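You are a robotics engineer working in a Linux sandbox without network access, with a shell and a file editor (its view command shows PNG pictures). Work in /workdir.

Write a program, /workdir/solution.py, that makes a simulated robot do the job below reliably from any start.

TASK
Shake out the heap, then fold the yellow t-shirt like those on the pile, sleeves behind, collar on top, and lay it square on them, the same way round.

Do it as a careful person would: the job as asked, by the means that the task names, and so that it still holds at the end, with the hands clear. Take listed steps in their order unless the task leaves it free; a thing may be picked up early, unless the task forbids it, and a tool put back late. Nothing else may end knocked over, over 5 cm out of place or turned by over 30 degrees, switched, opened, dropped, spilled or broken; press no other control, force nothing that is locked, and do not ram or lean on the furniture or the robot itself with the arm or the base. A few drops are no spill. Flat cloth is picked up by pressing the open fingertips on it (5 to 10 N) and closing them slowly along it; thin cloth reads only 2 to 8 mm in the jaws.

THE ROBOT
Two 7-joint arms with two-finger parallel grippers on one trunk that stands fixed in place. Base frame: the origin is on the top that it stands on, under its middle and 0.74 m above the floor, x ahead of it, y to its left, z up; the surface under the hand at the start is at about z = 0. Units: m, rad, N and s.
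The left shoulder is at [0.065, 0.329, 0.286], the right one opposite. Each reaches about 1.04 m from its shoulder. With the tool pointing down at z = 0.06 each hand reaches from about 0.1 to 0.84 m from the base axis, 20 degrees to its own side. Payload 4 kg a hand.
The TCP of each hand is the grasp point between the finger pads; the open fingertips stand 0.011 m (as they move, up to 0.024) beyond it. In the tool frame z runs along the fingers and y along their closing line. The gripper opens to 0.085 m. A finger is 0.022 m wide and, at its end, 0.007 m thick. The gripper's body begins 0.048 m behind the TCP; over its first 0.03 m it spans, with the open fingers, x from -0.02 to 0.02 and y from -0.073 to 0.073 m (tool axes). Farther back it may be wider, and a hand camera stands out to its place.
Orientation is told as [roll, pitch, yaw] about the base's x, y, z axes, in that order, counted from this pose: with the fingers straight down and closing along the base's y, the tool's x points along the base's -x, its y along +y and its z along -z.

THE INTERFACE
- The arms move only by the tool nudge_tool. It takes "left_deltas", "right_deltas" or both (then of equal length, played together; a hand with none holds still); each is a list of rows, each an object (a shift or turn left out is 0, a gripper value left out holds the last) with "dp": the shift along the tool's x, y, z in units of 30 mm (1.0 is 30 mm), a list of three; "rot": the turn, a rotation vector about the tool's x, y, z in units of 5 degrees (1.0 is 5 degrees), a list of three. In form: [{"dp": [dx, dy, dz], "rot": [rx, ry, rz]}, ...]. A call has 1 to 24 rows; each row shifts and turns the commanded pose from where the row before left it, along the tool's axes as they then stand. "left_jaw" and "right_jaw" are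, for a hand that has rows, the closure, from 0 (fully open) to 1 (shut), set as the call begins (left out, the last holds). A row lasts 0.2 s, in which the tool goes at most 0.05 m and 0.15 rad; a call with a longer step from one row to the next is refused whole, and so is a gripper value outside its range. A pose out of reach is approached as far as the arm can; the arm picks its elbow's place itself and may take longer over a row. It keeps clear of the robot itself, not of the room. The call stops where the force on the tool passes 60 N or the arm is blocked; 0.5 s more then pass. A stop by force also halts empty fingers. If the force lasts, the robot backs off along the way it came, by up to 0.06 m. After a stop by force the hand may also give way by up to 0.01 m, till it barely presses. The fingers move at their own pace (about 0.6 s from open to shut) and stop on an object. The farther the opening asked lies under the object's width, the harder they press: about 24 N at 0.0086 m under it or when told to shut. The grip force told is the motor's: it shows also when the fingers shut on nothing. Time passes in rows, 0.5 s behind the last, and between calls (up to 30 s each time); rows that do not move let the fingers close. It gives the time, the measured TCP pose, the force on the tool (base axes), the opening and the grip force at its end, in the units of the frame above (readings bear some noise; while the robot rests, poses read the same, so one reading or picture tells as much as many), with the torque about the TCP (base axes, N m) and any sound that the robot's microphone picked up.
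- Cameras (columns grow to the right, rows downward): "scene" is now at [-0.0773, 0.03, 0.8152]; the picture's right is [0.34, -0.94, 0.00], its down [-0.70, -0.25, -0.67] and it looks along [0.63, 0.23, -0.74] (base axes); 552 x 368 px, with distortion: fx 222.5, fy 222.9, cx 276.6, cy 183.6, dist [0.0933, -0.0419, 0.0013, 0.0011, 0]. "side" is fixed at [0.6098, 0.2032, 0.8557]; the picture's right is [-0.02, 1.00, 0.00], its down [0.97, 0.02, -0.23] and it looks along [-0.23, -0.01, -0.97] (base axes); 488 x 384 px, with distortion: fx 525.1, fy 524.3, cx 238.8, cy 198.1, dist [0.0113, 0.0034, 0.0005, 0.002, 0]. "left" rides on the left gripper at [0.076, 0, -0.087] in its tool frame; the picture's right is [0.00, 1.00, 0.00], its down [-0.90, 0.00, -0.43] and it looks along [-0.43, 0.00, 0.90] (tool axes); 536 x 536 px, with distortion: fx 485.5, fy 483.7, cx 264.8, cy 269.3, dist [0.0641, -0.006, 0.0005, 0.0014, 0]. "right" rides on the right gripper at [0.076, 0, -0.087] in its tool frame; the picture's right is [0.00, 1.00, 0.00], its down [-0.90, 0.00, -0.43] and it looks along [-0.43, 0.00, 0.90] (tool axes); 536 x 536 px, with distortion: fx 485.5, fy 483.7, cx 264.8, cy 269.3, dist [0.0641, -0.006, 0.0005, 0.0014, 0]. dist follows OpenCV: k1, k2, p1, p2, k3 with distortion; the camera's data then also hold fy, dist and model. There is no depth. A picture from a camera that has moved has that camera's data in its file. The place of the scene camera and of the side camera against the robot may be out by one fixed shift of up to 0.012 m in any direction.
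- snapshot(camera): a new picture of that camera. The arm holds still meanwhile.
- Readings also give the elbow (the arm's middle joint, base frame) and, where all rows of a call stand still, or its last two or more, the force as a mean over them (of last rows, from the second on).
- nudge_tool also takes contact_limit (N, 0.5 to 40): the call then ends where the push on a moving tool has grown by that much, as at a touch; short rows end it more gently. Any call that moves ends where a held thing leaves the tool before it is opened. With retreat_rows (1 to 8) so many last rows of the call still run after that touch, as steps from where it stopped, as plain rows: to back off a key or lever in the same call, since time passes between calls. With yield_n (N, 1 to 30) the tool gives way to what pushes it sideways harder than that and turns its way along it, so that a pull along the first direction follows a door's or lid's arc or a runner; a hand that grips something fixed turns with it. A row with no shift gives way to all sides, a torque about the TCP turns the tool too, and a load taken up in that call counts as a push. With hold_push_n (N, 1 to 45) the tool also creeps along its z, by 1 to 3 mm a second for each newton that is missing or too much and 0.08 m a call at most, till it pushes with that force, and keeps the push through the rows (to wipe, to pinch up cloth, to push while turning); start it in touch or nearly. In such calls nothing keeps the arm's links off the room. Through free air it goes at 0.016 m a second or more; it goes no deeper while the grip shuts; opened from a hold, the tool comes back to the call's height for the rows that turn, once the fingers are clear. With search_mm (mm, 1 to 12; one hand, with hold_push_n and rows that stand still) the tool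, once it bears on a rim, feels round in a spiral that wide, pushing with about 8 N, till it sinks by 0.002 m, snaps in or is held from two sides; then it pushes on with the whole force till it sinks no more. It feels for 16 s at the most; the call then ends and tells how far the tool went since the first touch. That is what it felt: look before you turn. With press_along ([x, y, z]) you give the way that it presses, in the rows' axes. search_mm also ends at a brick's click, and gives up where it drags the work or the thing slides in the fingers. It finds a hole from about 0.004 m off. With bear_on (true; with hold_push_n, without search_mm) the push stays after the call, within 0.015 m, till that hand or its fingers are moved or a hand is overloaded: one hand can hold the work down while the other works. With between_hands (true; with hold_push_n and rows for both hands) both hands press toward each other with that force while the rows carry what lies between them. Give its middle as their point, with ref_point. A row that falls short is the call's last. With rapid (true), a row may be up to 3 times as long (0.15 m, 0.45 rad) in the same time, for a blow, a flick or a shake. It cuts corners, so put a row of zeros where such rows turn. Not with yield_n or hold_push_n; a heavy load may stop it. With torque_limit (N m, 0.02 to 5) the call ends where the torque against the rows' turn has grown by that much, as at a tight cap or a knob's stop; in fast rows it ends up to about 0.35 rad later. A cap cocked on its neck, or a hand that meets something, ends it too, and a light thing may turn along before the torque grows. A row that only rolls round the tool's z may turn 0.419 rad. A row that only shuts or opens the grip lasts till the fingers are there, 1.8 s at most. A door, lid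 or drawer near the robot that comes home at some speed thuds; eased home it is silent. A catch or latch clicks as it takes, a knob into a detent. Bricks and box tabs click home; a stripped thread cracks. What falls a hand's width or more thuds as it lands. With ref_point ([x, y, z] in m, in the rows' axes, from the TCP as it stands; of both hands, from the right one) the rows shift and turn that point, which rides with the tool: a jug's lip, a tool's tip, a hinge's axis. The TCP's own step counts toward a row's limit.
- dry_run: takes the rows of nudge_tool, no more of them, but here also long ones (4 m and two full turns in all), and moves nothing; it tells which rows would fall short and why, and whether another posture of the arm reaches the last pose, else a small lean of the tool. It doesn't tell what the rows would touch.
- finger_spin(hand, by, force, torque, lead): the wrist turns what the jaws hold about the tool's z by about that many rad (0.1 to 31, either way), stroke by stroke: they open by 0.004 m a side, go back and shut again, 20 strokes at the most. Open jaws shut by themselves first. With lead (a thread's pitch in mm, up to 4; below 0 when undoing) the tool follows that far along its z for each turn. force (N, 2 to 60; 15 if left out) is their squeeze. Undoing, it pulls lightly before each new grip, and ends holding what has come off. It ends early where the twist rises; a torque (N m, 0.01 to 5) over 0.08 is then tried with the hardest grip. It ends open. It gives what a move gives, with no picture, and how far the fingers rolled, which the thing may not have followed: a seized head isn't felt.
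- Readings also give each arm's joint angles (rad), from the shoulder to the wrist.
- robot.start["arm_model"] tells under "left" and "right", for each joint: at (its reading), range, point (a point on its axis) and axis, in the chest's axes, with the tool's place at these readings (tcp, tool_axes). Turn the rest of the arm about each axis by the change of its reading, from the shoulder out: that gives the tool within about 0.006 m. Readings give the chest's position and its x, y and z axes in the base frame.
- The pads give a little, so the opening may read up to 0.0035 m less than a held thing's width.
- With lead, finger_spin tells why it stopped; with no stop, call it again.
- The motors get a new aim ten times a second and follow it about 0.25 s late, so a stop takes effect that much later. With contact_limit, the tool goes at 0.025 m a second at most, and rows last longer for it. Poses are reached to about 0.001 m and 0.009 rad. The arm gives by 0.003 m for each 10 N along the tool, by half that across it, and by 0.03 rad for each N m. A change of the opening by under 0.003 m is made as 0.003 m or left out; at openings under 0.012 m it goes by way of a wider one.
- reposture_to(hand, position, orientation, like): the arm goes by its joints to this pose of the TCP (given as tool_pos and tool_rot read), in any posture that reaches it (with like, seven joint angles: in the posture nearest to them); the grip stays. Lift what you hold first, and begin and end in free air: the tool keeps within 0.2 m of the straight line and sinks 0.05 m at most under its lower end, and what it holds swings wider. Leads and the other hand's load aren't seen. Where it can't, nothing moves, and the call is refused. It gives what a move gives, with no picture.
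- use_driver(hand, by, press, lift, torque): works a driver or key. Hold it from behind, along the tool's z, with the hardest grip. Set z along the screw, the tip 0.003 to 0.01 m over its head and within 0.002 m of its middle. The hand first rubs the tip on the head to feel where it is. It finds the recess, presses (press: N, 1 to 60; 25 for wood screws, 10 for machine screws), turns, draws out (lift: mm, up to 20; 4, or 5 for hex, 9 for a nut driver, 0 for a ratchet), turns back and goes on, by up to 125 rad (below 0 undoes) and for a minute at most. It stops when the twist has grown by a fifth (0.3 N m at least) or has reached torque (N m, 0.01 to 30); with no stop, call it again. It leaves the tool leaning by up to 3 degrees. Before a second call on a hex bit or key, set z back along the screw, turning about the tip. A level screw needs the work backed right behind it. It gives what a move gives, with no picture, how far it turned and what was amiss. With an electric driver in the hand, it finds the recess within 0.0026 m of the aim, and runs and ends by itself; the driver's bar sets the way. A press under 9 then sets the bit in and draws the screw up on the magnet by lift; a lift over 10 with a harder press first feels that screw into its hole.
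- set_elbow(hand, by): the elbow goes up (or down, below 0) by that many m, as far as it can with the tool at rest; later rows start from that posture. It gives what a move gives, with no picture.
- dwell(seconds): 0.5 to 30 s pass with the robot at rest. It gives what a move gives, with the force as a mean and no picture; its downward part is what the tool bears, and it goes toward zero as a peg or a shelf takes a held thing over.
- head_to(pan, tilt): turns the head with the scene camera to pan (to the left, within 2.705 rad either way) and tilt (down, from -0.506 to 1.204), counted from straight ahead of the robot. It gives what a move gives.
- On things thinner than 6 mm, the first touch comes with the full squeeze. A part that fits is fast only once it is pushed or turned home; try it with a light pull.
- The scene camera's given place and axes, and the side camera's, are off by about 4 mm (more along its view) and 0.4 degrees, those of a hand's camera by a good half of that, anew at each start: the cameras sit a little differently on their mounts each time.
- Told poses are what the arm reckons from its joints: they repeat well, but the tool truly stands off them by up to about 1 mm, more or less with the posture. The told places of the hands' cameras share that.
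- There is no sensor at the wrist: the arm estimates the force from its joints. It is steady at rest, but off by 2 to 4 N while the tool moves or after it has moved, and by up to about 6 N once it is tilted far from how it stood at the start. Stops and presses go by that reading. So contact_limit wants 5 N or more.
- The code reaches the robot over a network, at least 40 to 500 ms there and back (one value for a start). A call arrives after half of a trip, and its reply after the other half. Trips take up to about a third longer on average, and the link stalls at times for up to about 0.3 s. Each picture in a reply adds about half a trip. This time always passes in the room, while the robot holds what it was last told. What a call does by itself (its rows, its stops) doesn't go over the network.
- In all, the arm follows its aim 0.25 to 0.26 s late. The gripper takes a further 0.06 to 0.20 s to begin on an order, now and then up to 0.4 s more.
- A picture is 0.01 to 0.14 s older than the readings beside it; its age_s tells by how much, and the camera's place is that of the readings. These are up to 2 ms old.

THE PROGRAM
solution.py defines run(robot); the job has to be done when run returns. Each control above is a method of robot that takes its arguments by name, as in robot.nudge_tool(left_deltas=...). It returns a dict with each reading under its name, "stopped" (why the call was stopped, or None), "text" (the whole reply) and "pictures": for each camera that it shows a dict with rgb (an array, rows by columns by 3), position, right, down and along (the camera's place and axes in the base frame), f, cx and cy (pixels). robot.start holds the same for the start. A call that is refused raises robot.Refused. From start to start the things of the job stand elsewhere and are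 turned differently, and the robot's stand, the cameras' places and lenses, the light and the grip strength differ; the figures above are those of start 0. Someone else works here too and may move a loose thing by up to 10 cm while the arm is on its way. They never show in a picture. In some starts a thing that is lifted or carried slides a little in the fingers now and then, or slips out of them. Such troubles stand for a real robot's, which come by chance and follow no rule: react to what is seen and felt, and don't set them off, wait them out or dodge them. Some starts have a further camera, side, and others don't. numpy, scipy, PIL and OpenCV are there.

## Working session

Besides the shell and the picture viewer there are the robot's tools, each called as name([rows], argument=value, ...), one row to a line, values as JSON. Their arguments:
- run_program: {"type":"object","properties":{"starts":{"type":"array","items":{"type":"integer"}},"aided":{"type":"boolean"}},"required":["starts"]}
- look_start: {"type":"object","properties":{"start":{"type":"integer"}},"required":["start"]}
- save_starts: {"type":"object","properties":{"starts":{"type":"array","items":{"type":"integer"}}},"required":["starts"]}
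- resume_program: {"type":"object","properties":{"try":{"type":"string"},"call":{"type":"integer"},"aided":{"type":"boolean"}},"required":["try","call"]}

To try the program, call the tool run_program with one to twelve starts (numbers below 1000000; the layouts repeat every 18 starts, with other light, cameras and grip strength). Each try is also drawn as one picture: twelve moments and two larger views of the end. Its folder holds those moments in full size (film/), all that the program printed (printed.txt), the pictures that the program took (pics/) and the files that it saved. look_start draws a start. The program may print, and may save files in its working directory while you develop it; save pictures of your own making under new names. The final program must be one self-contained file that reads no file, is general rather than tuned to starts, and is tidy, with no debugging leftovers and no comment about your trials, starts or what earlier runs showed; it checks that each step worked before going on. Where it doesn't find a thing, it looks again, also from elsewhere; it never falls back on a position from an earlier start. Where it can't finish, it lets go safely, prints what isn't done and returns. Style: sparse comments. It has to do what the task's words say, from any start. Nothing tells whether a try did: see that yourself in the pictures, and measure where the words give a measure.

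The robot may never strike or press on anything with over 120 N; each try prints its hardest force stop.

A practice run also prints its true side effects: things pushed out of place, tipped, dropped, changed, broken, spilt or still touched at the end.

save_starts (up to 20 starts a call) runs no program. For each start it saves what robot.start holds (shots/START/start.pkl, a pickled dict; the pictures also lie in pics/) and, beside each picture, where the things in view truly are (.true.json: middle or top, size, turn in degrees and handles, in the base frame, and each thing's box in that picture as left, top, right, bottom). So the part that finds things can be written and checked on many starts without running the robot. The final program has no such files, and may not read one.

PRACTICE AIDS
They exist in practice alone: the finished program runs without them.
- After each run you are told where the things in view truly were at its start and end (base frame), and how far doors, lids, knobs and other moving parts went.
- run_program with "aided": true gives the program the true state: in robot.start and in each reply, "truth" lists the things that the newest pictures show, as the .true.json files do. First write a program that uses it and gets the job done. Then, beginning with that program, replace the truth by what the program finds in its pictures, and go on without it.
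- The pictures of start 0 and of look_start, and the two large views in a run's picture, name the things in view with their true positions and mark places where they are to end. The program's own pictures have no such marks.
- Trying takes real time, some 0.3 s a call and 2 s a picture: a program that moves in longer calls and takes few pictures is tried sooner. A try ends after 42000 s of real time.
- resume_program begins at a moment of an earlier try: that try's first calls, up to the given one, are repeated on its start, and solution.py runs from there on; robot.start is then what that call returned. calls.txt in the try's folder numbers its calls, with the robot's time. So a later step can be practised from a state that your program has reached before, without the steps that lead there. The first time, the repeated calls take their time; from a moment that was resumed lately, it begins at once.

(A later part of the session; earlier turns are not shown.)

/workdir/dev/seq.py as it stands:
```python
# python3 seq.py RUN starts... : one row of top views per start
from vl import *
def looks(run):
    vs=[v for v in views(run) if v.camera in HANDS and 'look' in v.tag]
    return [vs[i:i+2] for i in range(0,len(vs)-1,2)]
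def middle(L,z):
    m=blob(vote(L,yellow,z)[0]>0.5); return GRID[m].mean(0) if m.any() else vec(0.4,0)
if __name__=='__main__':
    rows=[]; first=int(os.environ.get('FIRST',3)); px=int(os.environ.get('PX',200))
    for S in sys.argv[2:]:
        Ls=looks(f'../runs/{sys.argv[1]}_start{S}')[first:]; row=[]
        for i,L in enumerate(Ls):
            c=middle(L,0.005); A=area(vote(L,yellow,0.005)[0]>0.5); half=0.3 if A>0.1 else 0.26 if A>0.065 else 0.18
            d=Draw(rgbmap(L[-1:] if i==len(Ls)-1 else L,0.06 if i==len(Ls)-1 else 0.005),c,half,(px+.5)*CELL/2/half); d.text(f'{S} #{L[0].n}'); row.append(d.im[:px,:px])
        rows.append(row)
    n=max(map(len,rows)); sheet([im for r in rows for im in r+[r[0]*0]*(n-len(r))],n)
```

```bash
cd /workdir/runs; cp -r ../dev/src ../dev/old/src012; for d in 012_*; do echo "== $d"; grep -E "^#|leant|out of reach|REFUSED|stopped" $d/log.txt | grep -v "^# frame" | cut -c1-150; done
```

```text
== 012_start252
# cloth area 0.029 motif 0 whole True hem 0.00
# lay span 0.40 to [0.45 0.36] 0.0
# cloth area 0.097 motif 3 whole True hem 1.15 [0.404 0.476] 50.3 False
# lay span 0.28 to [0.63 0.18] -20.0
28 [59.1|1096] set_e spread/spread/lay_from_hem/lay/lay/pinch/pinch/raise_elbows 0 left hand out of reach, approached as far as the arm can: row 1
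# cloth area 0.144 motif 0 whole True hem 1.15 [0.632 0.179] -21.2 True
75 reposture_to REFUSED it found no way there; nothing moved
# pile [ 0.3468 -0.0257] 26.6 top 0.052 size 0.220 0.186
# packet [0.5675 0.206 ] -22.5 size 0.222 0.218 fill 0.89 motif 35 beyond 
84 [177.2|3784] set_e stack/stack/attempt/attempt/logged/carry_packet/pinch/pinch/raise_elbows 0 right hand out of reach, approached as far as the arm
# attempt missed a hand has not got all the layers
# pile [ 0.3465 -0.026 ] 27.5 top 0.051 size 0.220 0.186
# packet [0.5452 0.2153] -21.4 size 0.217 0.220 fill 0.90 motif 35 beyond 
100 [209.3|4428] set_e stack/stack/attempt/attempt/logged/carry_packet/pinch/pinch/raise_elbows 0 right hand out of reach, approached as far as the ar
# packet [ 0.3351 -0.0276] 28.9 size 0.206 0.227 fill 0.91 motif 32 beyond [[-20, 27], [-15, 14], [1, 19], [7, 21]]
# TROUBLE Trouble('the folded shirt is not like those on the pile')
# cloth area 0.044 motif 35 whole True hem 0.02 [0.365 0.107] 74.8 False
# lay span 0.12 to [0.65 0.2 ] -20.0
132 [265.5|5888] set_e spread/spread/lay_from_collar/lay_out/lay/lay/pinch/pinch/raise_elbows 0 right hand out of reach, approached as far as the arm 
# cloth area 0.075 motif 0 whole True hem 0.43 [0.522 0.123] -53.6 False
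# lay span 0.40 to [0.46 0.37] 0.0
# cloth area 0.090 motif 0 whole True hem 0.67 [0.304 0.536] 67.7 False
# lay span 0.40 to [0.45 0.37] 0.0
# misfit left 3
# cloth area 0.094 motif 13 whole False hem 0.79 [0.314 0.227] -70.5 False
# TROUBLE Trouble('the shirt would not lie flat')
== 012_start253
# cloth area 0.029 motif 0 whole True hem 0.00
# lay span 0.40 to [0.56 0.34] -20.0
11 [28.8|109] set_e spread/spread/shake_out/lay_out/lay/lay/pinch/pinch/raise_elbows 0 right hand out of reach, approached as far as the arm can: row 
# cloth area 0.097 motif 4 whole True hem 1.15 [0.557 0.454] 26.8 False
# lay span 0.28 to [0.52 0.05] -70.0
# cloth area 0.141 motif 0 whole True hem 1.14 [0.514 0.047] -72.0 True
# pile [0.191  0.1239] -22.2 top 0.057 size 0.217 0.182
# packet [0.4946 0.1304] -73.7 size 0.219 0.191 fill 0.93 motif 38 beyond 
# attempt missed a hand has not got all the layers
# pile [0.1913 0.1251] -23.0 top 0.057 size 0.217 0.183
# packet [0.4892 0.1502] -74.0 size 0.216 0.191 fill 0.93 motif 38 beyond 
# attempt missed a hand has not got all the layers
# pile [0.1911 0.1257] -23.3 top 0.057 size 0.217 0.182
# packet [0.4818 0.1654] -73.7 size 0.220 0.193 fill 0.91 motif 39 beyond 
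# packet [0.1937 0.1239] -28.2 size 0.205 0.200 fill 0.91 motif 36 beyond [[6, -1], [-11, 18], [-1, 0], [-18, 17]]
# DONE
# TROUBLE Trouble('forced')
# cloth area 0.039 motif 39 whole True hem 0.00
# lay span 0.12 to [0.6  0.32] -20.0
# cloth area 0.053 motif 0 whole True hem 0.73 [0.241 0.464] -179.9 False
# TROUBLE Trouble('the shirt would not lie flat')
== 012_start254
# cloth area 0.028 motif 0 whole True hem 0.00
# lay span 0.40 to [0.67 0.06] -50.0
12 [29.8|114] set_e spread/spread/shake_out/lay_out/lay/lay/pinch/pinch/raise_elbows 0 right hand out of reach, approached as far as the arm can: row 
# cloth area 0.099 motif 0 whole True hem 1.14 [0.735 0.214] 11.2 False
# lay span 0.28 to [ 0.64 -0.04] -70.0
# cloth area 0.141 motif 0 whole True hem 1.14 [ 0.641 -0.047] -70.9 True
# pile [ 0.2969 -0.0205] -113.5 top 0.045 size 0.222 0.183
# packet [0.6232 0.0304] -68.4 size 0.227 0.200 fill 0.92 motif 29 beyond 
88 [203.1|4480] set_e stack/stack/attempt/attempt/logged/carry_packet/lay_packet/raise_elbows 0 right hand out of reach, approached as far as the arm 
# misfit scene 4
# packet [ 0.3086 -0.0164] -116.1 size 0.218 0.202 fill 0.85 motif 30 beyond [[-6, 13], [-16, 5], [11, -5], [1, 23]]
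# DONE
# TROUBLE Trouble('forced')
# cloth area 0.039 motif 33 whole True hem 0.02 [0.434 0.047] 26.2 False
# lay span 0.12 to [0.69 0.02] -50.0
115 reposture_to REFUSED it found no way there; nothing moved
117 [262.5|5268] set_e spread/spread/lay_from_collar/lay_out/lay/lay/pinch/pinch/raise_elbows 0 left hand out of reach, approached as far as the arm c
125 [280.4|6025] set_e spread/spread/lay_from_collar/lay_out/lay/lay/raise_elbows 0 left hand out of reach, approached as far as the arm can: row 1
127 [288.4|6272] nudge spread/spread/lay_from_collar/lay_out/lay/lay 23 left hand out of reach, approached as far as the arm can: row 18 (row 18: join
128 [289.5|6306] nudge spread/spread/lay_from_collar/lay_out/lay/lay 6 left hand out of reach, approached as far as the arm can: row 1 (row 1: joint 1
129 [290.6|6341] nudge spread/spread/lay_from_collar/lay_out/lay/lay 5 left hand out of reach, approached as far as the arm can: row 1 (row 1: joint 1
130 [291.5|6374] nudge spread/spread/lay_from_collar/lay_out/lay/lay 4 left hand out of reach, approached as far as the arm can: row 1 (row 1: joint 1
131 [292.4|6410] nudge spread/spread/lay_from_collar/lay_out/lay/lay 3 left hand out of reach, approached as far as the arm can: row 1 (row 1: joint 1
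# TROUBLE OutOfReach('a pose is out of reach')
== 012_start255
# cloth area 0.029 motif 0 whole True hem 0.00
# lay span 0.40 to [0.53 0.09] -20.0
# cloth area 0.099 motif 0 whole True hem 1.14 [0.464 0.343] 57.2 False
# lay span 0.28 to [0.57 0.07] -20.0
27 [51.1|1034] set_e spread/spread/lay_from_hem/lay/lay/pinch/pinch/raise_elbows 0 left hand out of reach, approached as far as the arm can: row 1
# cloth area 0.143 motif 0 whole True hem 1.15 [0.571 0.067] -20.1 True
# pile [ 0.2551 -0.1498] 2.3 top 0.056 size 0.214 0.183
# packet [0.4998 0.0874] -18.9 size 0.232 0.195 fill 0.89 motif 35 beyond 
81 [165.9|3492] set_e stack/stack/attempt/attempt/logged/carry_packet/pinch/pinch/raise_elbows 0 right hand out of reach, approached as far as the arm
# packet [ 0.251  -0.1496] 3.2 size 0.213 0.195 fill 0.90 motif 32 beyond [[-6, 8], [-3, 4], [2, 7], [5, 5]]
# DONE
# TROUBLE Trouble('forced')
# cloth area 0.039 motif 35 whole True hem 0.00
# lay span 0.12 to [0.57 0.05] -20.0
# cloth area 0.066 motif 0 whole True hem 0.73 [0.189 0.202] 174.4 False
# lay span 0.40 to [0.44 0.27] 80.0
141 [291.8|6296] set_e spread/spread/shake_out/lay_out/lay/lay/raise_elbows 0 left hand out of reach, approached as far as the arm can: row 1
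# cloth area 0.078 motif 0 whole True hem 0.80 [0.581 0.043] 6.8 False
# lay span 0.28 to [0.57 0.06] -20.0
# cloth area 0.101 motif 20 whole True hem 1.15 [0.577 0.056] -20.0 False
# lay span 0.40 to [0.44 0.27] 80.0
164 [350.1|7380] set_e spread/spread/shake_out/lay_out/lay/lay/pinch/pinch/raise_elbows 0 right hand out of reach, approached as far as the arm can: r
# cloth area 0.079 motif 3 whole True hem 0.75 [0.243 0.137] 144.2 False
# TROUBLE Trouble('the shirt would not lie flat')
== 012_start256
# cloth area 0.026 motif 0 whole True hem 0.00
# lay span 0.40 to [0.61 0.06] -30.0
# cloth area 0.100 motif 0 whole True hem 1.07 [ 0.471 -0.036] -89.9 False
# lay span 0.28 to [0.63 0.06] -20.0
27 [64.9|1245] set_e spread/spread/lay_from_hem/lay/lay/pinch/pinch/raise_elbows 0 left hand out of reach, approached as far as the arm can: row 1
# cloth area 0.136 motif 0 whole True hem 1.15 [0.634 0.061] -21.9 True
# TROUBLE Trouble('a side did not fold straight')
# cloth area 0.106 motif 0 whole True hem 0.49 [0.629 0.023] -26.9 False
# lay span 0.12 to [0.65 0.05] -20.0
62 [136.0|2485] set_e spread/spread/lay_from_collar/lay_out/lay/lay/pinch/pinch/raise_elbows 0 left hand out of reach, approached as far as the arm ca
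# missed a pinch came up empty
# cloth area 0.107 motif 0 whole True hem 0.45 [0.629 0.021] -27.4 False
# lay span 0.40 to [0.59 0.09] -20.0
73 [155.5|2722] set_e spread/spread/shake_out/lay_out/lay/lay/pinch/pinch/raise_elbows 0 left hand out of reach, approached as far as the arm can: row
80 [169.5|3051] set_e spread/spread/shake_out/lay_out/lay/lay/raise_elbows 0 left hand out of reach, approached as far as the arm can: row 1
# cloth area 0.100 motif 0 whole True hem 0.62 [ 0.353 -0.035] -99.7 False
# lay span 0.40 to [0.59 0.09] -20.0
# cloth area 0.094 motif 0 whole True hem 0.72 [ 0.304 -0.026] -107.4 False
# lay span 0.40 to [0.59 0.09] -20.0
# cloth area 0.084 motif 0 whole True hem 0.49 [0.508 0.311] 48.2 False
# lay span 0.40 to [0.59 0.09] -20.0
# cloth area 0.100 motif 0 whole True hem 1.09 [ 0.414 -0.02 ] -90.2 False
# lay span 0.28 to [0.64 0.05] -20.0
136 [302.8|6017] set_e spread/spread/lay_from_hem/lay/lay/pinch/pinch/raise_elbows 0 left hand out of reach, approached as far as the arm can: row 1
# cloth area 0.135 motif 35 whole True hem 1.14 [0.641 0.025] -18.8 True
# lay span 0.28 to [0.59 0.04] -30.0
153 [344.6|6908] set_e spread/spread/lay_from_hem/lay/lay/pinch/pinch/raise_elbows 0 right hand out of reach, approached as far as the arm can: row 1
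161 [362.6|7441] set_e spread/spread/lay_from_hem/lay/lay/raise_elbows 0 left hand out of reach, approached as far as the arm can: row 1
# cloth area 0.133 motif 0 whole True hem 0.97 [0.613 0.026] -33.5 False
# TROUBLE Trouble('the shirt would not lie flat')
== 012_start258
# cloth area 0.029 motif 0 whole True hem 0.00
# lay span 0.40 to [0.46 0.34] 0.0
# cloth area 0.092 motif 0 whole True hem 1.13 [0.425 0.439] 45.2 False
# lay span 0.28 to [0.63 0.  ] -20.0
26 [64.9|1420] set_e spread/spread/lay_from_hem/lay/lay/pinch/pinch/raise_elbows 0 left hand out of reach, approached as far as the arm can: row 1
# cloth area 0.139 motif 0 whole True hem 1.14 [ 0.634 -0.003] -23.3 True
64 [151.5|3398] set_e fold/fold/attempt/attempt/logged/<lambda>/fold_across/pinch/pinch/raise_elbows 0 left hand out of reach, approached as far as th
# pile [ 0.3322 -0.2167] 14.0 top 0.053 size 0.220 0.188
# packet [0.5614 0.0374] -28.7 size 0.221 0.185 fill 0.90 motif 34 beyond 
82 [191.4|4163] set_e stack/stack/attempt/attempt/logged/carry_packet/pinch/pinch/raise_elbows 0 right hand out of reach, approached as far as the arm
# attempt missed a hand has not got all the layers
# pile [ 0.3317 -0.2161] 13.5 top 0.052 size 0.219 0.188
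# packet [0.5423 0.0434] -29.2 size 0.216 0.186 fill 0.92 motif 35 beyond 
98 [230.3|4902] set_e stack/stack/attempt/attempt/logged/carry_packet/pinch/pinch/raise_elbows 0 right hand out of reach, approached as far as the arm
# packet [ 0.3255 -0.2191] 14.0 size 0.207 0.191 fill 0.91 motif 38 beyond [[-14, 1], [-12, 2], [0, 4], [2, -1]]
# DONE
# TROUBLE Trouble('forced')
# cloth area 0.037 motif 42 whole True hem 0.00
# lay span 0.12 to [ 0.64 -0.01] -20.0
# cloth area 0.091 motif 0 whole True hem 0.15 [ 0.612 -0.003] -21.3 False
# lay span 0.40 to [0.46 0.34] 0.0
# cloth area 0.084 motif 0 whole True hem 0.62 [0.265 0.162] -73.7 False
# TROUBLE Trouble('the shirt would not lie flat')
== 012_start259
# cloth area 0.029 motif 0 whole True hem 0.00
# lay span 0.40 to [0.45 0.21] 70.0
21 reposture_to REFUSED it found no way there; nothing moved
# cloth area 0.096 motif 0 whole True hem 1.14 [0.187 0.139] 146.9 False
# lay span 0.28 to [ 0.58 -0.01] -20.0
# cloth area 0.142 motif 0 whole True hem 1.14 [ 0.587 -0.013] -21.4 True
# pile [ 0.2707 -0.2143] 10.9 top 0.054 size 0.216 0.185
# packet [0.5038 0.0246] -23.5 size 0.218 0.203 fill 0.87 motif 35 beyond 
81 [157.2|3496] set_e stack/stack/attempt/attempt/logged/carry_packet/pinch/pinch/raise_elbows 0 right hand out of reach, approached as far as the arm
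# packet [ 0.2715 -0.2174] 14.6 size 0.218 0.205 fill 0.87 motif 35 beyond [[-6, 14], [8, 6], [-6, 20], [7, -1]]
# DONE
# TROUBLE Trouble('forced')
# cloth area 0.041 motif 40 whole True hem 0.00
# lay span 0.12 to [ 0.59 -0.01] -20.0
# missed a pinch came up empty
# cloth area 0.040 motif 41 whole True hem 0.00
# lay span 0.40 to [ 0.58 -0.46] 10.0
131 [244.9|6520] nudge spread/spread/shake_out/lay_out/lay/lay 4 stopped in row 3 (left hand): the force on the tool changed by as much as was asked; 
# cloth area 0.071 motif 6 whole True hem 0.66 [ 0.214 -0.568] -145.4 False
# lay span 0.40 to [0.45 0.19] 70.0
146 [276.8|7695] nudge spread/spread/shake_out/lay_out/lay/lay 2 stopped in row 2 (right hand): the force on the tool changed by as much as was asked;
# cloth area 0.073 motif 0 whole True hem 0.73 [ 0.366 -0.203] -84.2 False
# lay span 0.40 to [0.45 0.19] 70.0
# cloth area 0.058 motif 5 whole True hem 0.56 [ 0.284 -0.168] -118.1 False
# lay span 0.40 to [0.46 0.19] 70.0
174 [348.2|8944] set_e spread/spread/shake_out/lay_out/lay/lay/pinch/pinch/raise_elbows 0 left hand out of reach, approached as far as the arm can: ro
# cloth area 0.046 motif 0 whole True hem 0.70 [ 0.519 -0.071] 3.4 False
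# TROUBLE Trouble('the shirt would not lie flat')
== 012_start260
# cloth area 0.029 motif 0 whole True hem 0.00
# lay span 0.40 to [ 0.42 -0.03] -60.0
# cloth area 0.099 motif 0 whole True hem 1.14 [ 0.202 -0.024] -133.1 False
# lay span 0.28 to [ 0.38 -0.06] -70.0
26 [73.9|1287] set_e spread/spread/lay_from_hem/lay/lay/pinch/pinch/raise_elbows 0 left hand out of reach, approached as far as the arm can: row 1
# cloth area 0.143 motif 0 whole True hem 1.14 [ 0.38  -0.066] -71.8 True
64 [166.8|2977] set_e fold/fold/attempt/attempt/logged/<lambda>/fold_across/pinch/pinch/raise_elbows 0 left hand out of reach, approached as far as th
# pile [ 0.3477 -0.2436] 22.6 top 0.057 size 0.214 0.189
# packet [3.57e-01 1.00e-04] -73.1 size 0.224 0.188 fill 0.90 motif 30 beyond 
79 [204.8|3987] set_e stack/stack/attempt/attempt/logged/carry_packet/pinch/pinch/raise_elbows 0 right hand out of reach, approached as far as the arm
# attempt missed a hand has not got all the layers
# pile [ 0.3479 -0.2426] 21.8 top 0.058 size 0.215 0.188
# packet [0.3577 0.0159] -71.7 size 0.234 0.186 fill 0.87 motif 30 beyond 
94 [240.3|4473] set_e stack/stack/attempt/attempt/logged/carry_packet/pinch/pinch/raise_elbows 0 right hand out of reach, approached as far as the arm
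# packet [ 0.3434 -0.2488] 26.6 size 0.209 0.192 fill 0.90 motif 33 beyond [[-18, 7], [-1, -3], [-5, 15], [12, -11]]
# DONE
# TROUBLE Trouble('forced')
# cloth area 0.038 motif 37 whole True hem 0.00
# lay span 0.12 to [ 0.33 -0.11] -80.0
138 [354.2|7426] set_e spread/spread/lay_from_collar/lay_out/lay/lay/raise_elbows 0 right hand out of reach, approached as far as the arm can: row 1
# cloth area 0.081 motif 0 whole True hem 0.19 [ 0.4   -0.012] -51.3 False
# TROUBLE Trouble('the shirt would not lie flat')
== 012_start261
# cloth area 0.029 motif 0 whole True hem 0.00
# lay span 0.40 to [0.47 0.21] 70.0
# cloth area 0.099 motif 0 whole True hem 1.15 [0.36  0.206] 116.6 False
# lay span 0.28 to [ 0.57 -0.02] -30.0
# cloth area 0.139 motif 0 whole True hem 1.15 [ 0.577 -0.021] -31.2 True
# pile [ 0.2858 -0.1922] -13.6 top 0.056 size 0.217 0.183
# packet [0.5158 0.0192] -33.7 size 0.221 0.194 fill 0.90 motif 24 beyond 
91 [200.6|4508] set_e stack/stack/attempt/attempt/logged/carry_packet/lay_packet/raise_elbows 0 left hand out of reach, approached as far as the arm c
# packet [ 0.286  -0.1958] -13.6 size 0.204 0.195 fill 0.88 motif 27 beyond [[-6, 2], [-6, 9], [-8, 9], [-8, 2]]
# DONE
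# TROUBLE Trouble('forced')
# cloth area 0.037 motif 28 whole True hem 0.00
# lay span 0.12 to [ 0.58 -0.03] -30.0
118 [247.7|5219] set_e spread/spread/lay_from_collar/lay_out/lay/lay/pinch/pinch/raise_elbows 0 left hand out of reach, approached as far as the arm c
# cloth area 0.042 motif 0 whole True hem 0.53 [0.468 0.267] 77.3 False
# lay span 0.40 to [0.48 0.2 ] 70.0
# cloth area 0.064 motif 0 whole True hem 0.44 [0.205 0.022] 160.5 False
# lay span 0.40 to [0.48 0.2 ] 70.0
# cloth area 0.074 motif 0 whole True hem 0.64 [ 0.574 -0.053] -4.2 False
# lay span 0.40 to [0.48 0.2 ] 70.0
164 [361.4|7865] set_e spread/spread/shake_out/lay_out/lay/lay/pinch/pinch/raise_elbows 0 left hand out of reach, approached as far as the arm can: ro
# cloth area 0.117 motif 0 whole True hem 0.81 [0.216 0.067] 156.9 False
# TROUBLE Trouble('the shirt would not lie flat')
== 012_start262
# cloth area 0.029 motif 0 whole True hem 0.00
# lay span 0.40 to [0.46 0.34] 0.0
# cloth area 0.097 motif 4 whole True hem 1.13 [0.417 0.45 ] 46.9 False
# lay span 0.28 to [ 0.64 -0.02] -20.0
25 [54.4|1004] set_e spread/spread/lay_from_hem/lay/lay/pinch/pinch/raise_elbows 0 left hand out of reach, approached as far as the arm can: row 1
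# cloth area 0.143 motif 0 whole True hem 1.15 [ 0.647 -0.015] -21.4 True
# pile [ 0.3374 -0.2331] 18.3 top 0.052 size 0.220 0.188
# packet [0.5832 0.0162] -22.8 size 0.233 0.198 fill 0.88 motif 31 beyond 
78 [162.1|3322] set_e stack/stack/attempt/attempt/logged/carry_packet/pinch/pinch/raise_elbows 0 right hand out of reach, approached as far as the arm
# attempt missed a hand has not got all the layers
# pile [ 0.3373 -0.2328] 18.3 top 0.051 size 0.220 0.188
# packet [0.5632 0.0224] -22.8 size 0.225 0.198 fill 0.89 motif 30 beyond 
94 [197.8|4195] set_e stack/stack/attempt/attempt/logged/carry_packet/pinch/pinch/raise_elbows 0 right hand out of reach, approached as far as the arm
# packet [ 0.338  -0.2332] 16.6 size 0.222 0.195 fill 0.90 motif 31 beyond [[5, -1], [-1, 7], [4, 0], [-2, 6]]
# DONE
# TROUBLE Trouble('forced')
# cloth area 0.041 motif 35 whole True hem 0.00
# lay span 0.12 to [ 0.64 -0.01] -20.0
127 [259.8|5667] set_e spread/spread/lay_from_collar/lay_out/lay/lay/pinch/pinch/raise_elbows 0 right hand out of reach, approached as far as the arm 
# cloth area 0.097 motif 0 whole True hem 0.12 [ 0.604 -0.026] -25.0 False
# lay span 0.40 to [0.46 0.33] 0.0
# cloth area 0.086 motif 0 whole True hem 0.78 [0.294 0.487] 69.1 False
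# lay span 0.28 to [ 0.64 -0.02] -20.0
162 [352.5|7957] nudge spread/spread/lay_from_hem/lay/lay 13 left hand out of reach, approached as far as the arm can: row 13 (row 13: joint 6 at its 
163 [353.3|7975] nudge spread/spread/lay_from_hem/lay/lay 12 left hand out of reach, approached as far as the arm can: row 1 (row 1: joint 6 at its en
# cloth area 0.137 motif 0 whole True hem 1.13 [ 0.642 -0.03 ] -18.2 True
# FLAT AGAIN
== 012_start263
# cloth area 0.029 motif 0 whole True hem 0.00
# lay span 0.40 to [ 0.61 -0.01] -20.0
11 [26.7|105] set_e spread/spread/shake_out/lay_out/lay/lay/pinch/pinch/raise_elbows 0 left hand out of reach, approached as far as the arm can: row 1
# cloth area 0.096 motif 8 whole True hem 1.14 [0.53  0.238] 55.5 False
# lay span 0.28 to [ 0.64 -0.03] -20.0
28 [76.1|1358] set_e spread/spread/lay_from_hem/lay/lay/pinch/pinch/raise_elbows 0 left hand out of reach, approached as far as the arm can: row 1
# cloth area 0.143 motif 0 whole True hem 1.14 [ 0.642 -0.025] -19.1 True
# pile [ 0.334 -0.253] 0.0 top 0.057 size 0.220 0.182
# packet [ 0.5769 -0.004 ] -22.5 size 0.227 0.187 fill 0.89 motif 36 beyond 
81 [196.4|3785] set_e stack/stack/attempt/attempt/logged/carry_packet/pinch/pinch/raise_elbows 0 right hand out of reach, approached as far as the arm
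# packet [ 0.3396 -0.2534] -4.6 size 0.223 0.190 fill 0.89 motif 36 beyond [[14, -6], [-1, 13], [3, -5], [-12, 12]]
# DONE
# TROUBLE Trouble('forced')
# cloth area 0.039 motif 41 whole True hem 0.00
# lay span 0.12 to [0.68 0.01] -10.0
115 [271.8|5409] set_e spread/spread/lay_from_collar/lay_out/lay/lay/pinch/pinch/raise_elbows 0 left hand out of reach, approached as far as the arm c
# missed a pinch came up empty
# cloth area 0.040 motif 42 whole True hem 0.00
# lay span 0.40 to [0.66 0.  ] -10.0
127 [306.7|6146] set_e spread/spread/shake_out/lay_out/lay/lay/pinch/pinch/raise_elbows 0 left hand out of reach, approached as far as the arm can: ro
134 [321.8|7120] nudge spread/spread/shake_out/lay_out/lay/lay 4 stopped in row 2 (left hand): the force on the tool changed by as much as was asked; 
# cloth area 0.068 motif 3 whole True hem 0.15 [ 0.307 -0.053] -144.1 False
# lay span 0.40 to [0.66 0.  ] -10.0
144 [354.4|7770] set_e spread/spread/shake_out/lay_out/lay/lay/pinch/pinch/raise_elbows 0 right hand out of reach, approached as far as the arm can: r
153 [373.5|8305] set_e spread/spread/shake_out/lay_out/lay/lay/raise_elbows 0 right hand out of reach, approached as far as the arm can: row 1
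# cloth area 0.075 motif 0 whole True hem 0.76 [0.246 0.006] -161.8 False
# TROUBLE Trouble('the shirt would not lie flat')
== 012_start266
# cloth area 0.028 motif 0 whole True hem 0.00
# lay span 0.40 to [0.52 0.2 ] -20.0
# cloth area 0.099 motif 0 whole True hem 1.11 [0.366 0.065] -90.1 False
# lay span 0.28 to [0.56 0.18] -20.0
27 [59.6|1095] set_e spread/spread/lay_from_hem/lay/lay/pinch/pinch/raise_elbows 0 left hand out of reach, approached as far as the arm can: row 1
# cloth area 0.145 motif 0 whole True hem 1.15 [0.567 0.183] -20.3 True
# pile [ 0.2226 -0.0243] 3.4 top 0.059 size 0.218 0.182
# packet [0.4912 0.2103] -23.8 size 0.220 0.207 fill 0.88 motif 35 beyond 
# packet [ 0.2225 -0.0268] 5.4 size 0.222 0.208 fill 0.86 motif 29 beyond [[-2, 14], [6, 11], [-1, 19], [6, 6]]
# DONE
# TROUBLE Trouble('forced')
# cloth area 0.042 motif 33 whole True hem 0.00
# lay span 0.12 to [0.59 0.17] -20.0
126 [281.8|6866] nudge spread/spread/lay_from_collar/lay_out/lay/lay/let_go 9 right hand out of reach, approached as far as the arm can: row 5 (row 5:
# cloth area 0.053 motif 0 whole True hem 0.60 [0.48  0.249] -7.3 False
# lay span 0.40 to [0.51 0.19] -20.0
# cloth area 0.108 motif 0 whole True hem 0.92 [0.252 0.076] -99.8 False
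# lay span 0.28 to [0.56 0.18] -20.0
# cloth area 0.117 motif 0 whole True hem 1.13 [0.574 0.182] -17.9 False
# TROUBLE Trouble('the shirt would not lie flat')
```

```bash
cd /workdir/dev; cat sq.py; cat hm.py | head -60; for d in ../runs/012_*; do echo "== $d"; grep "^# frame" $d/log.txt | head -3 | cut -c1-200; done
```

```text
# python3 sq.py RUN start:k,k,k ... : chosen looks (index among looks), one row per start
from seq import *
px=int(os.environ.get('PX',240)); rows=[]
for a in sys.argv[2:]:
    S,_,ks=a.partition(':'); Ls=looks(f'../runs/{sys.argv[1]}_start{S}')
    ks=[int(k) for k in (ks or os.environ.get('K','3,4,5,6,7,8')).split(',')]; row=[]
    for k in ks:
        if k>=len(Ls): continue
        L=Ls[k]; c=middle(L,0.005); A=area(vote(L,yellow,0.005)[0]>0.5); half=0.3 if A>0.1 else 0.26 if A>0.06 else 0.17
        P=lay.truth(int(S)%18)['folded blue t-shirt']['centre'][:2]; on=norm(c-P)<0.07
        if on: c=np.array(P)
        d=Draw(rgbmap(L[-1:] if on else L,0.062 if on else 0.015 if A<0.06 else 0.005),c,half,(px+.5)*CELL/2/half); d.text(f'{S} k{k} #{L[0].n}'); row.append(d.im[:px,:px])
    rows.append(row)
if os.environ.get('COLS'): sheet(sum(rows,[]),int(os.environ['COLS']))
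else: n=max(map(len,rows)); sheet([im for r in rows for im in r+[r[0]*0]*(n-len(r))],n)
# stereo height map of the last look: python3 hm.py RUN starts...
from seq import *
def sweep(L,c,u,half,zs,res=0.001):
    n=int(2*half/res); a=half-(np.arange(n)+.5)*res
    XY=c+a[:,None,None]*u+a[None,:,None]*perp(u); sc=[]; cols=[]
    G=[]
    for v in L:
        g=np.log(v.picture['rgb'].astype(np.float32).sum(2)+10); G.append(cv2.GaussianBlur(g,(0,0),0.8)-cv2.GaussianBlur(g,(0,0),5))
    for z in zs:
        P=[project(v.picture,np.dstack([XY,np.full((n,n),z)]))[0].astype(np.float32) for v in L]
        A,B=[cv2.remap(g,p,None,cv2.INTER_LINEAR) for g,p in zip(G,P)]; A=np.clip(A,-.04,.04); B=np.clip(B,-.04,.04)
        f=lambda x:cv2.GaussianBlur(x,(0,0),4)
        C=[cv2.remap(np.ascontiguousarray(v.picture['rgb']),p,None,cv2.INTER_LINEAR).astype(np.float32) for v,p in zip(L,P)]
        ch=[x/(x.sum(2,keepdims=True)+1) for x in C]
        sc.append(f(A*B)/np.sqrt(f(A*A)*f(B*B)+1e-12)-f(np.minimum(np.abs(ch[0]-ch[1]).sum(2),0.3))*2); cols.append(((C[0]+C[1])/2).astype(np.uint8))
    sc=np.array(sc); cost=1-sc; tot=0
    for ax in (1,2):
        for rev in (1,-1):
            X=np.moveaxis(cost,ax,0)[::rev].copy()
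            for i in range(1,n):
                p=X[i-1]; m=p.min(0); q=np.minimum(p,m+4.0); q[1:]=np.minimum(q[1:],p[:-1]+0.5); q[:-1]=np.minimum(q[:-1],p[1:]+0.5); X[i]+=q-m
            tot=tot+np.moveaxis(X[::rev],0,ax)
    k=tot.argmin(0); return zs[k],np.take_along_axis(np.array(cols),k[None,...,None],0)[0],XY
if __name__=='__main__':
    ims=[];hs=[]
    for S in sys.argv[2:]:
        S,_,k=S.partition(":")
        b=lay.truth(int(S)%18)['folded blue t-shirt']; c=np.array(b['centre'][:2]); u=heading(math.radians(b['yaw']+90))
        L=looks(f"../runs/{sys.argv[1]}_start{S}")[int(k or -1)]; Z,col,XY=sweep(L,c,u,0.16,np.arange(0.0,0.115,0.0015))
        hsv=cv2.split(cv2.cvtColor(col.astype(np.float32)/255,cv2.COLOR_RGB2HSV)); m=blob(opened(yellow(*hsv),0.004))
        p=XY[m]-c; a,t=p@u,p@perp(u); zz=Z[m&~grown(~m,0.02)]-0.052
        print(S,'edges vs pile (mm, + sticks out): collar %.0f fold %.0f left %.0f right %.0f'%(a.max()*1e3-114.5,-a.min()*1e3-114.5,t.max()*1e3-94.5,-t.min()*1e3-94.5),'fill %.2f'%(m.sum()*1e-6/np.ptp(a)/np.ptp(t)),'thick p5/50/95',(np.percentile(zz,[5,50,95])*1e3).round())
        h=cv2.applyColorMap(np.uint8(np.clip((Z-0.05)/0.05,0,1)*255),cv2.COLORMAP_TURBO); h[~m]=0; im=col[...,::-1].copy()
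        for x in (im,h): cv2.rectangle(x,(160-94,160-114),(160+94,160+114),(255,255,255),1)
        cv2.putText(im,S,(3,15),0,0.5,(0,0,0),2); ims+=[im,h] if os.environ.get('H') else [im]
    sheet(ims,4)
== ../runs/012_start252
# frame [0.643 0.173] -23.3 sides [ 97 102 104 104 103  98  96  94  92  90] [152 156 160 165 166 171 186 213 198 174] ends [ 7  7 -2] [417 409 413]
# frame [0.645 0.172] -23.1 sides [ 97 104 106 104 105 101  97  96  95  93] [100 104 104 105 103 101  98  97  95  93] ends [3 5 0] [421 415 417]
== ../runs/012_start253
# frame [0.513 0.045] -72.6 sides [100 100  98  96  95  94  90  90  90  90] [160 158 163 163 163 163 192 201 197 163] ends [ 3  5 -5] [425 421 419]
# frame [0.519 0.043] -71.7 sides [97 95 96 95 93 92 90 89 89 90] [98 97 97 94 92 91 88 87 87 84] ends [ 1  2 -3] [429 425 422]
== ../runs/012_start254
# frame [ 0.645 -0.048] -70.9 sides [103 105 104  99  95  92  89  88  90  86] [159 159 160 163 164 163 192 184 180 160] ends [-1 -1  0] [427 422 420]
# frame [ 0.65  -0.047] -69.6 sides [100 102 102  97  95  93  91  91  91  91] [ 96  98  98  98  96  94  92 100  96  85] ends [-2 -1  0] [430 425 424]
== ../runs/012_start255
# frame [0.574 0.065] -21.1 sides [80 84 90 97 98 97 95 94 94 91] [159 159 160 163 161 163 175 205 212 167] ends [0 0 3] [426 421 418]
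# frame [0.573 0.059] -21.7 sides [ 86  90  93 101 102  99  98  97  96  93] [ 98  99 100 101  99  96  95  96  94  91] ends [-2  1  4] [426 422 420]
== ../runs/012_start256
# frame [0.642 0.049] -25.7 sides [103 104 107 103 100  95  90  89  85  81] [154 159 158 162 166 167 195 223 199 158] ends [10 22 40] [417 409 407]
== ../runs/012_start258
# frame [ 0.639 -0.008] -25.2 sides [ 94  99 100  96  95  92  88  88  88  87] [160 159 160 162 162 164 200 204 202 173] ends [0 0 0] [426 419 417]
# frame [ 0.644 -0.003] -24.1 sides [89 93 95 92 92 90 87 87 87 88] [93 94 95 93 91 89 89 90 88 87] ends [-2  1  2] [428 421 419]
== ../runs/012_start259
# frame [ 0.589 -0.014] -21.8 sides [ 92  97 100 100  97  94  91  90  87  86] [159 160 158 161 162 161 168 217 213 174] ends [ 2  0 -2] [427 419 420]
# frame [ 0.592 -0.013] -21.0 sides [90 94 98 98 97 95 92 92 92 89] [100  98  98  96  97  94  93  93  94  92] ends [ 2  0 -1] [430 423 422]
== ../runs/012_start260
# frame [ 0.377 -0.069] -73.2 sides [93 95 94 94 91 91 86 86 85 85] [159 159 160 160 161 163 203 210 213 171] ends [-2 -2 -7] [431 425 422]
# frame [ 0.379 -0.069] -72.2 sides [90 94 95 93 93 91 89 89 90 88] [96 96 95 93 93 91 90 88 88 86] ends [-4  0 -8] [429 426 426]
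== ../runs/012_start261
# frame [ 0.581 -0.028] -33.5 sides [ 95  95 100 100  97  93  88  87  83  80] [155 160 163 161 163 163 199 202 202 164] ends [7 6 5] [421 414 416]
# frame [ 0.586 -0.028] -32.9 sides [90 93 98 98 96 94 90 87 83 81] [92 97 96 96 93 93 92 90 90 87] ends [-6  9 11] [422 418 419]
== ../runs/012_start262
# frame [ 0.651 -0.02 ] -22.7 sides [ 98 101 102 102 101  97  93  92  92  91] [159 158 160 161 163 164 207 209 198 169] ends [5 1 0] [425 420 419]
# frame [ 0.654 -0.016] -21.9 sides [93 97 98 99 98 95 92 91 93 93] [96 99 99 98 97 98 95 92 92 89] ends [-2  1  2] [426 423 421]
== ../runs/012_start263
# frame [ 0.651 -0.028] -20.0 sides [82 87 89 94 94 93 89 87 85 81] [157 159 161 163 162 164 198 198 201 171] ends [0 0 2] [424 420 417]
# frame [ 0.652 -0.029] -20.5 sides [84 89 91 97 95 93 91 88 86 82] [98 98 94 94 92 88 88 88 87 86] ends [-2 -1  2] [426 423 420]
== ../runs/012_start266
# frame [0.572 0.177] -22.4 sides [ 87  94 102 105  99  95  92  91  89  86] [159 162 159 162 164 163 171 207 232 168] ends [ 3  6 -1] [423 416 419]
# frame [0.573 0.175] -22.1 sides [ 91  95 103 104 101  96  93  91  90  87] [105 102 101  98  97  96  95  91  92  89] ends [ 2  7 -1] [426 418 421]
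```

```bash
cd /workdir/dev; PX=290 python3 sq.py 012 252:3,4,5,7,9 256:2,3,4,5 259:3,4,5,7,8 266:3,4,5,7,8 254:3,4,5,7,8; cp v/a.png v/b.png;  PX=290 python3 sq.py 012 253:5,7,9,11,12 255:5,7,8 258:5,7,9,10 260:5,7,9,10 262:5,7,9,10
```

```text
(no output)
```

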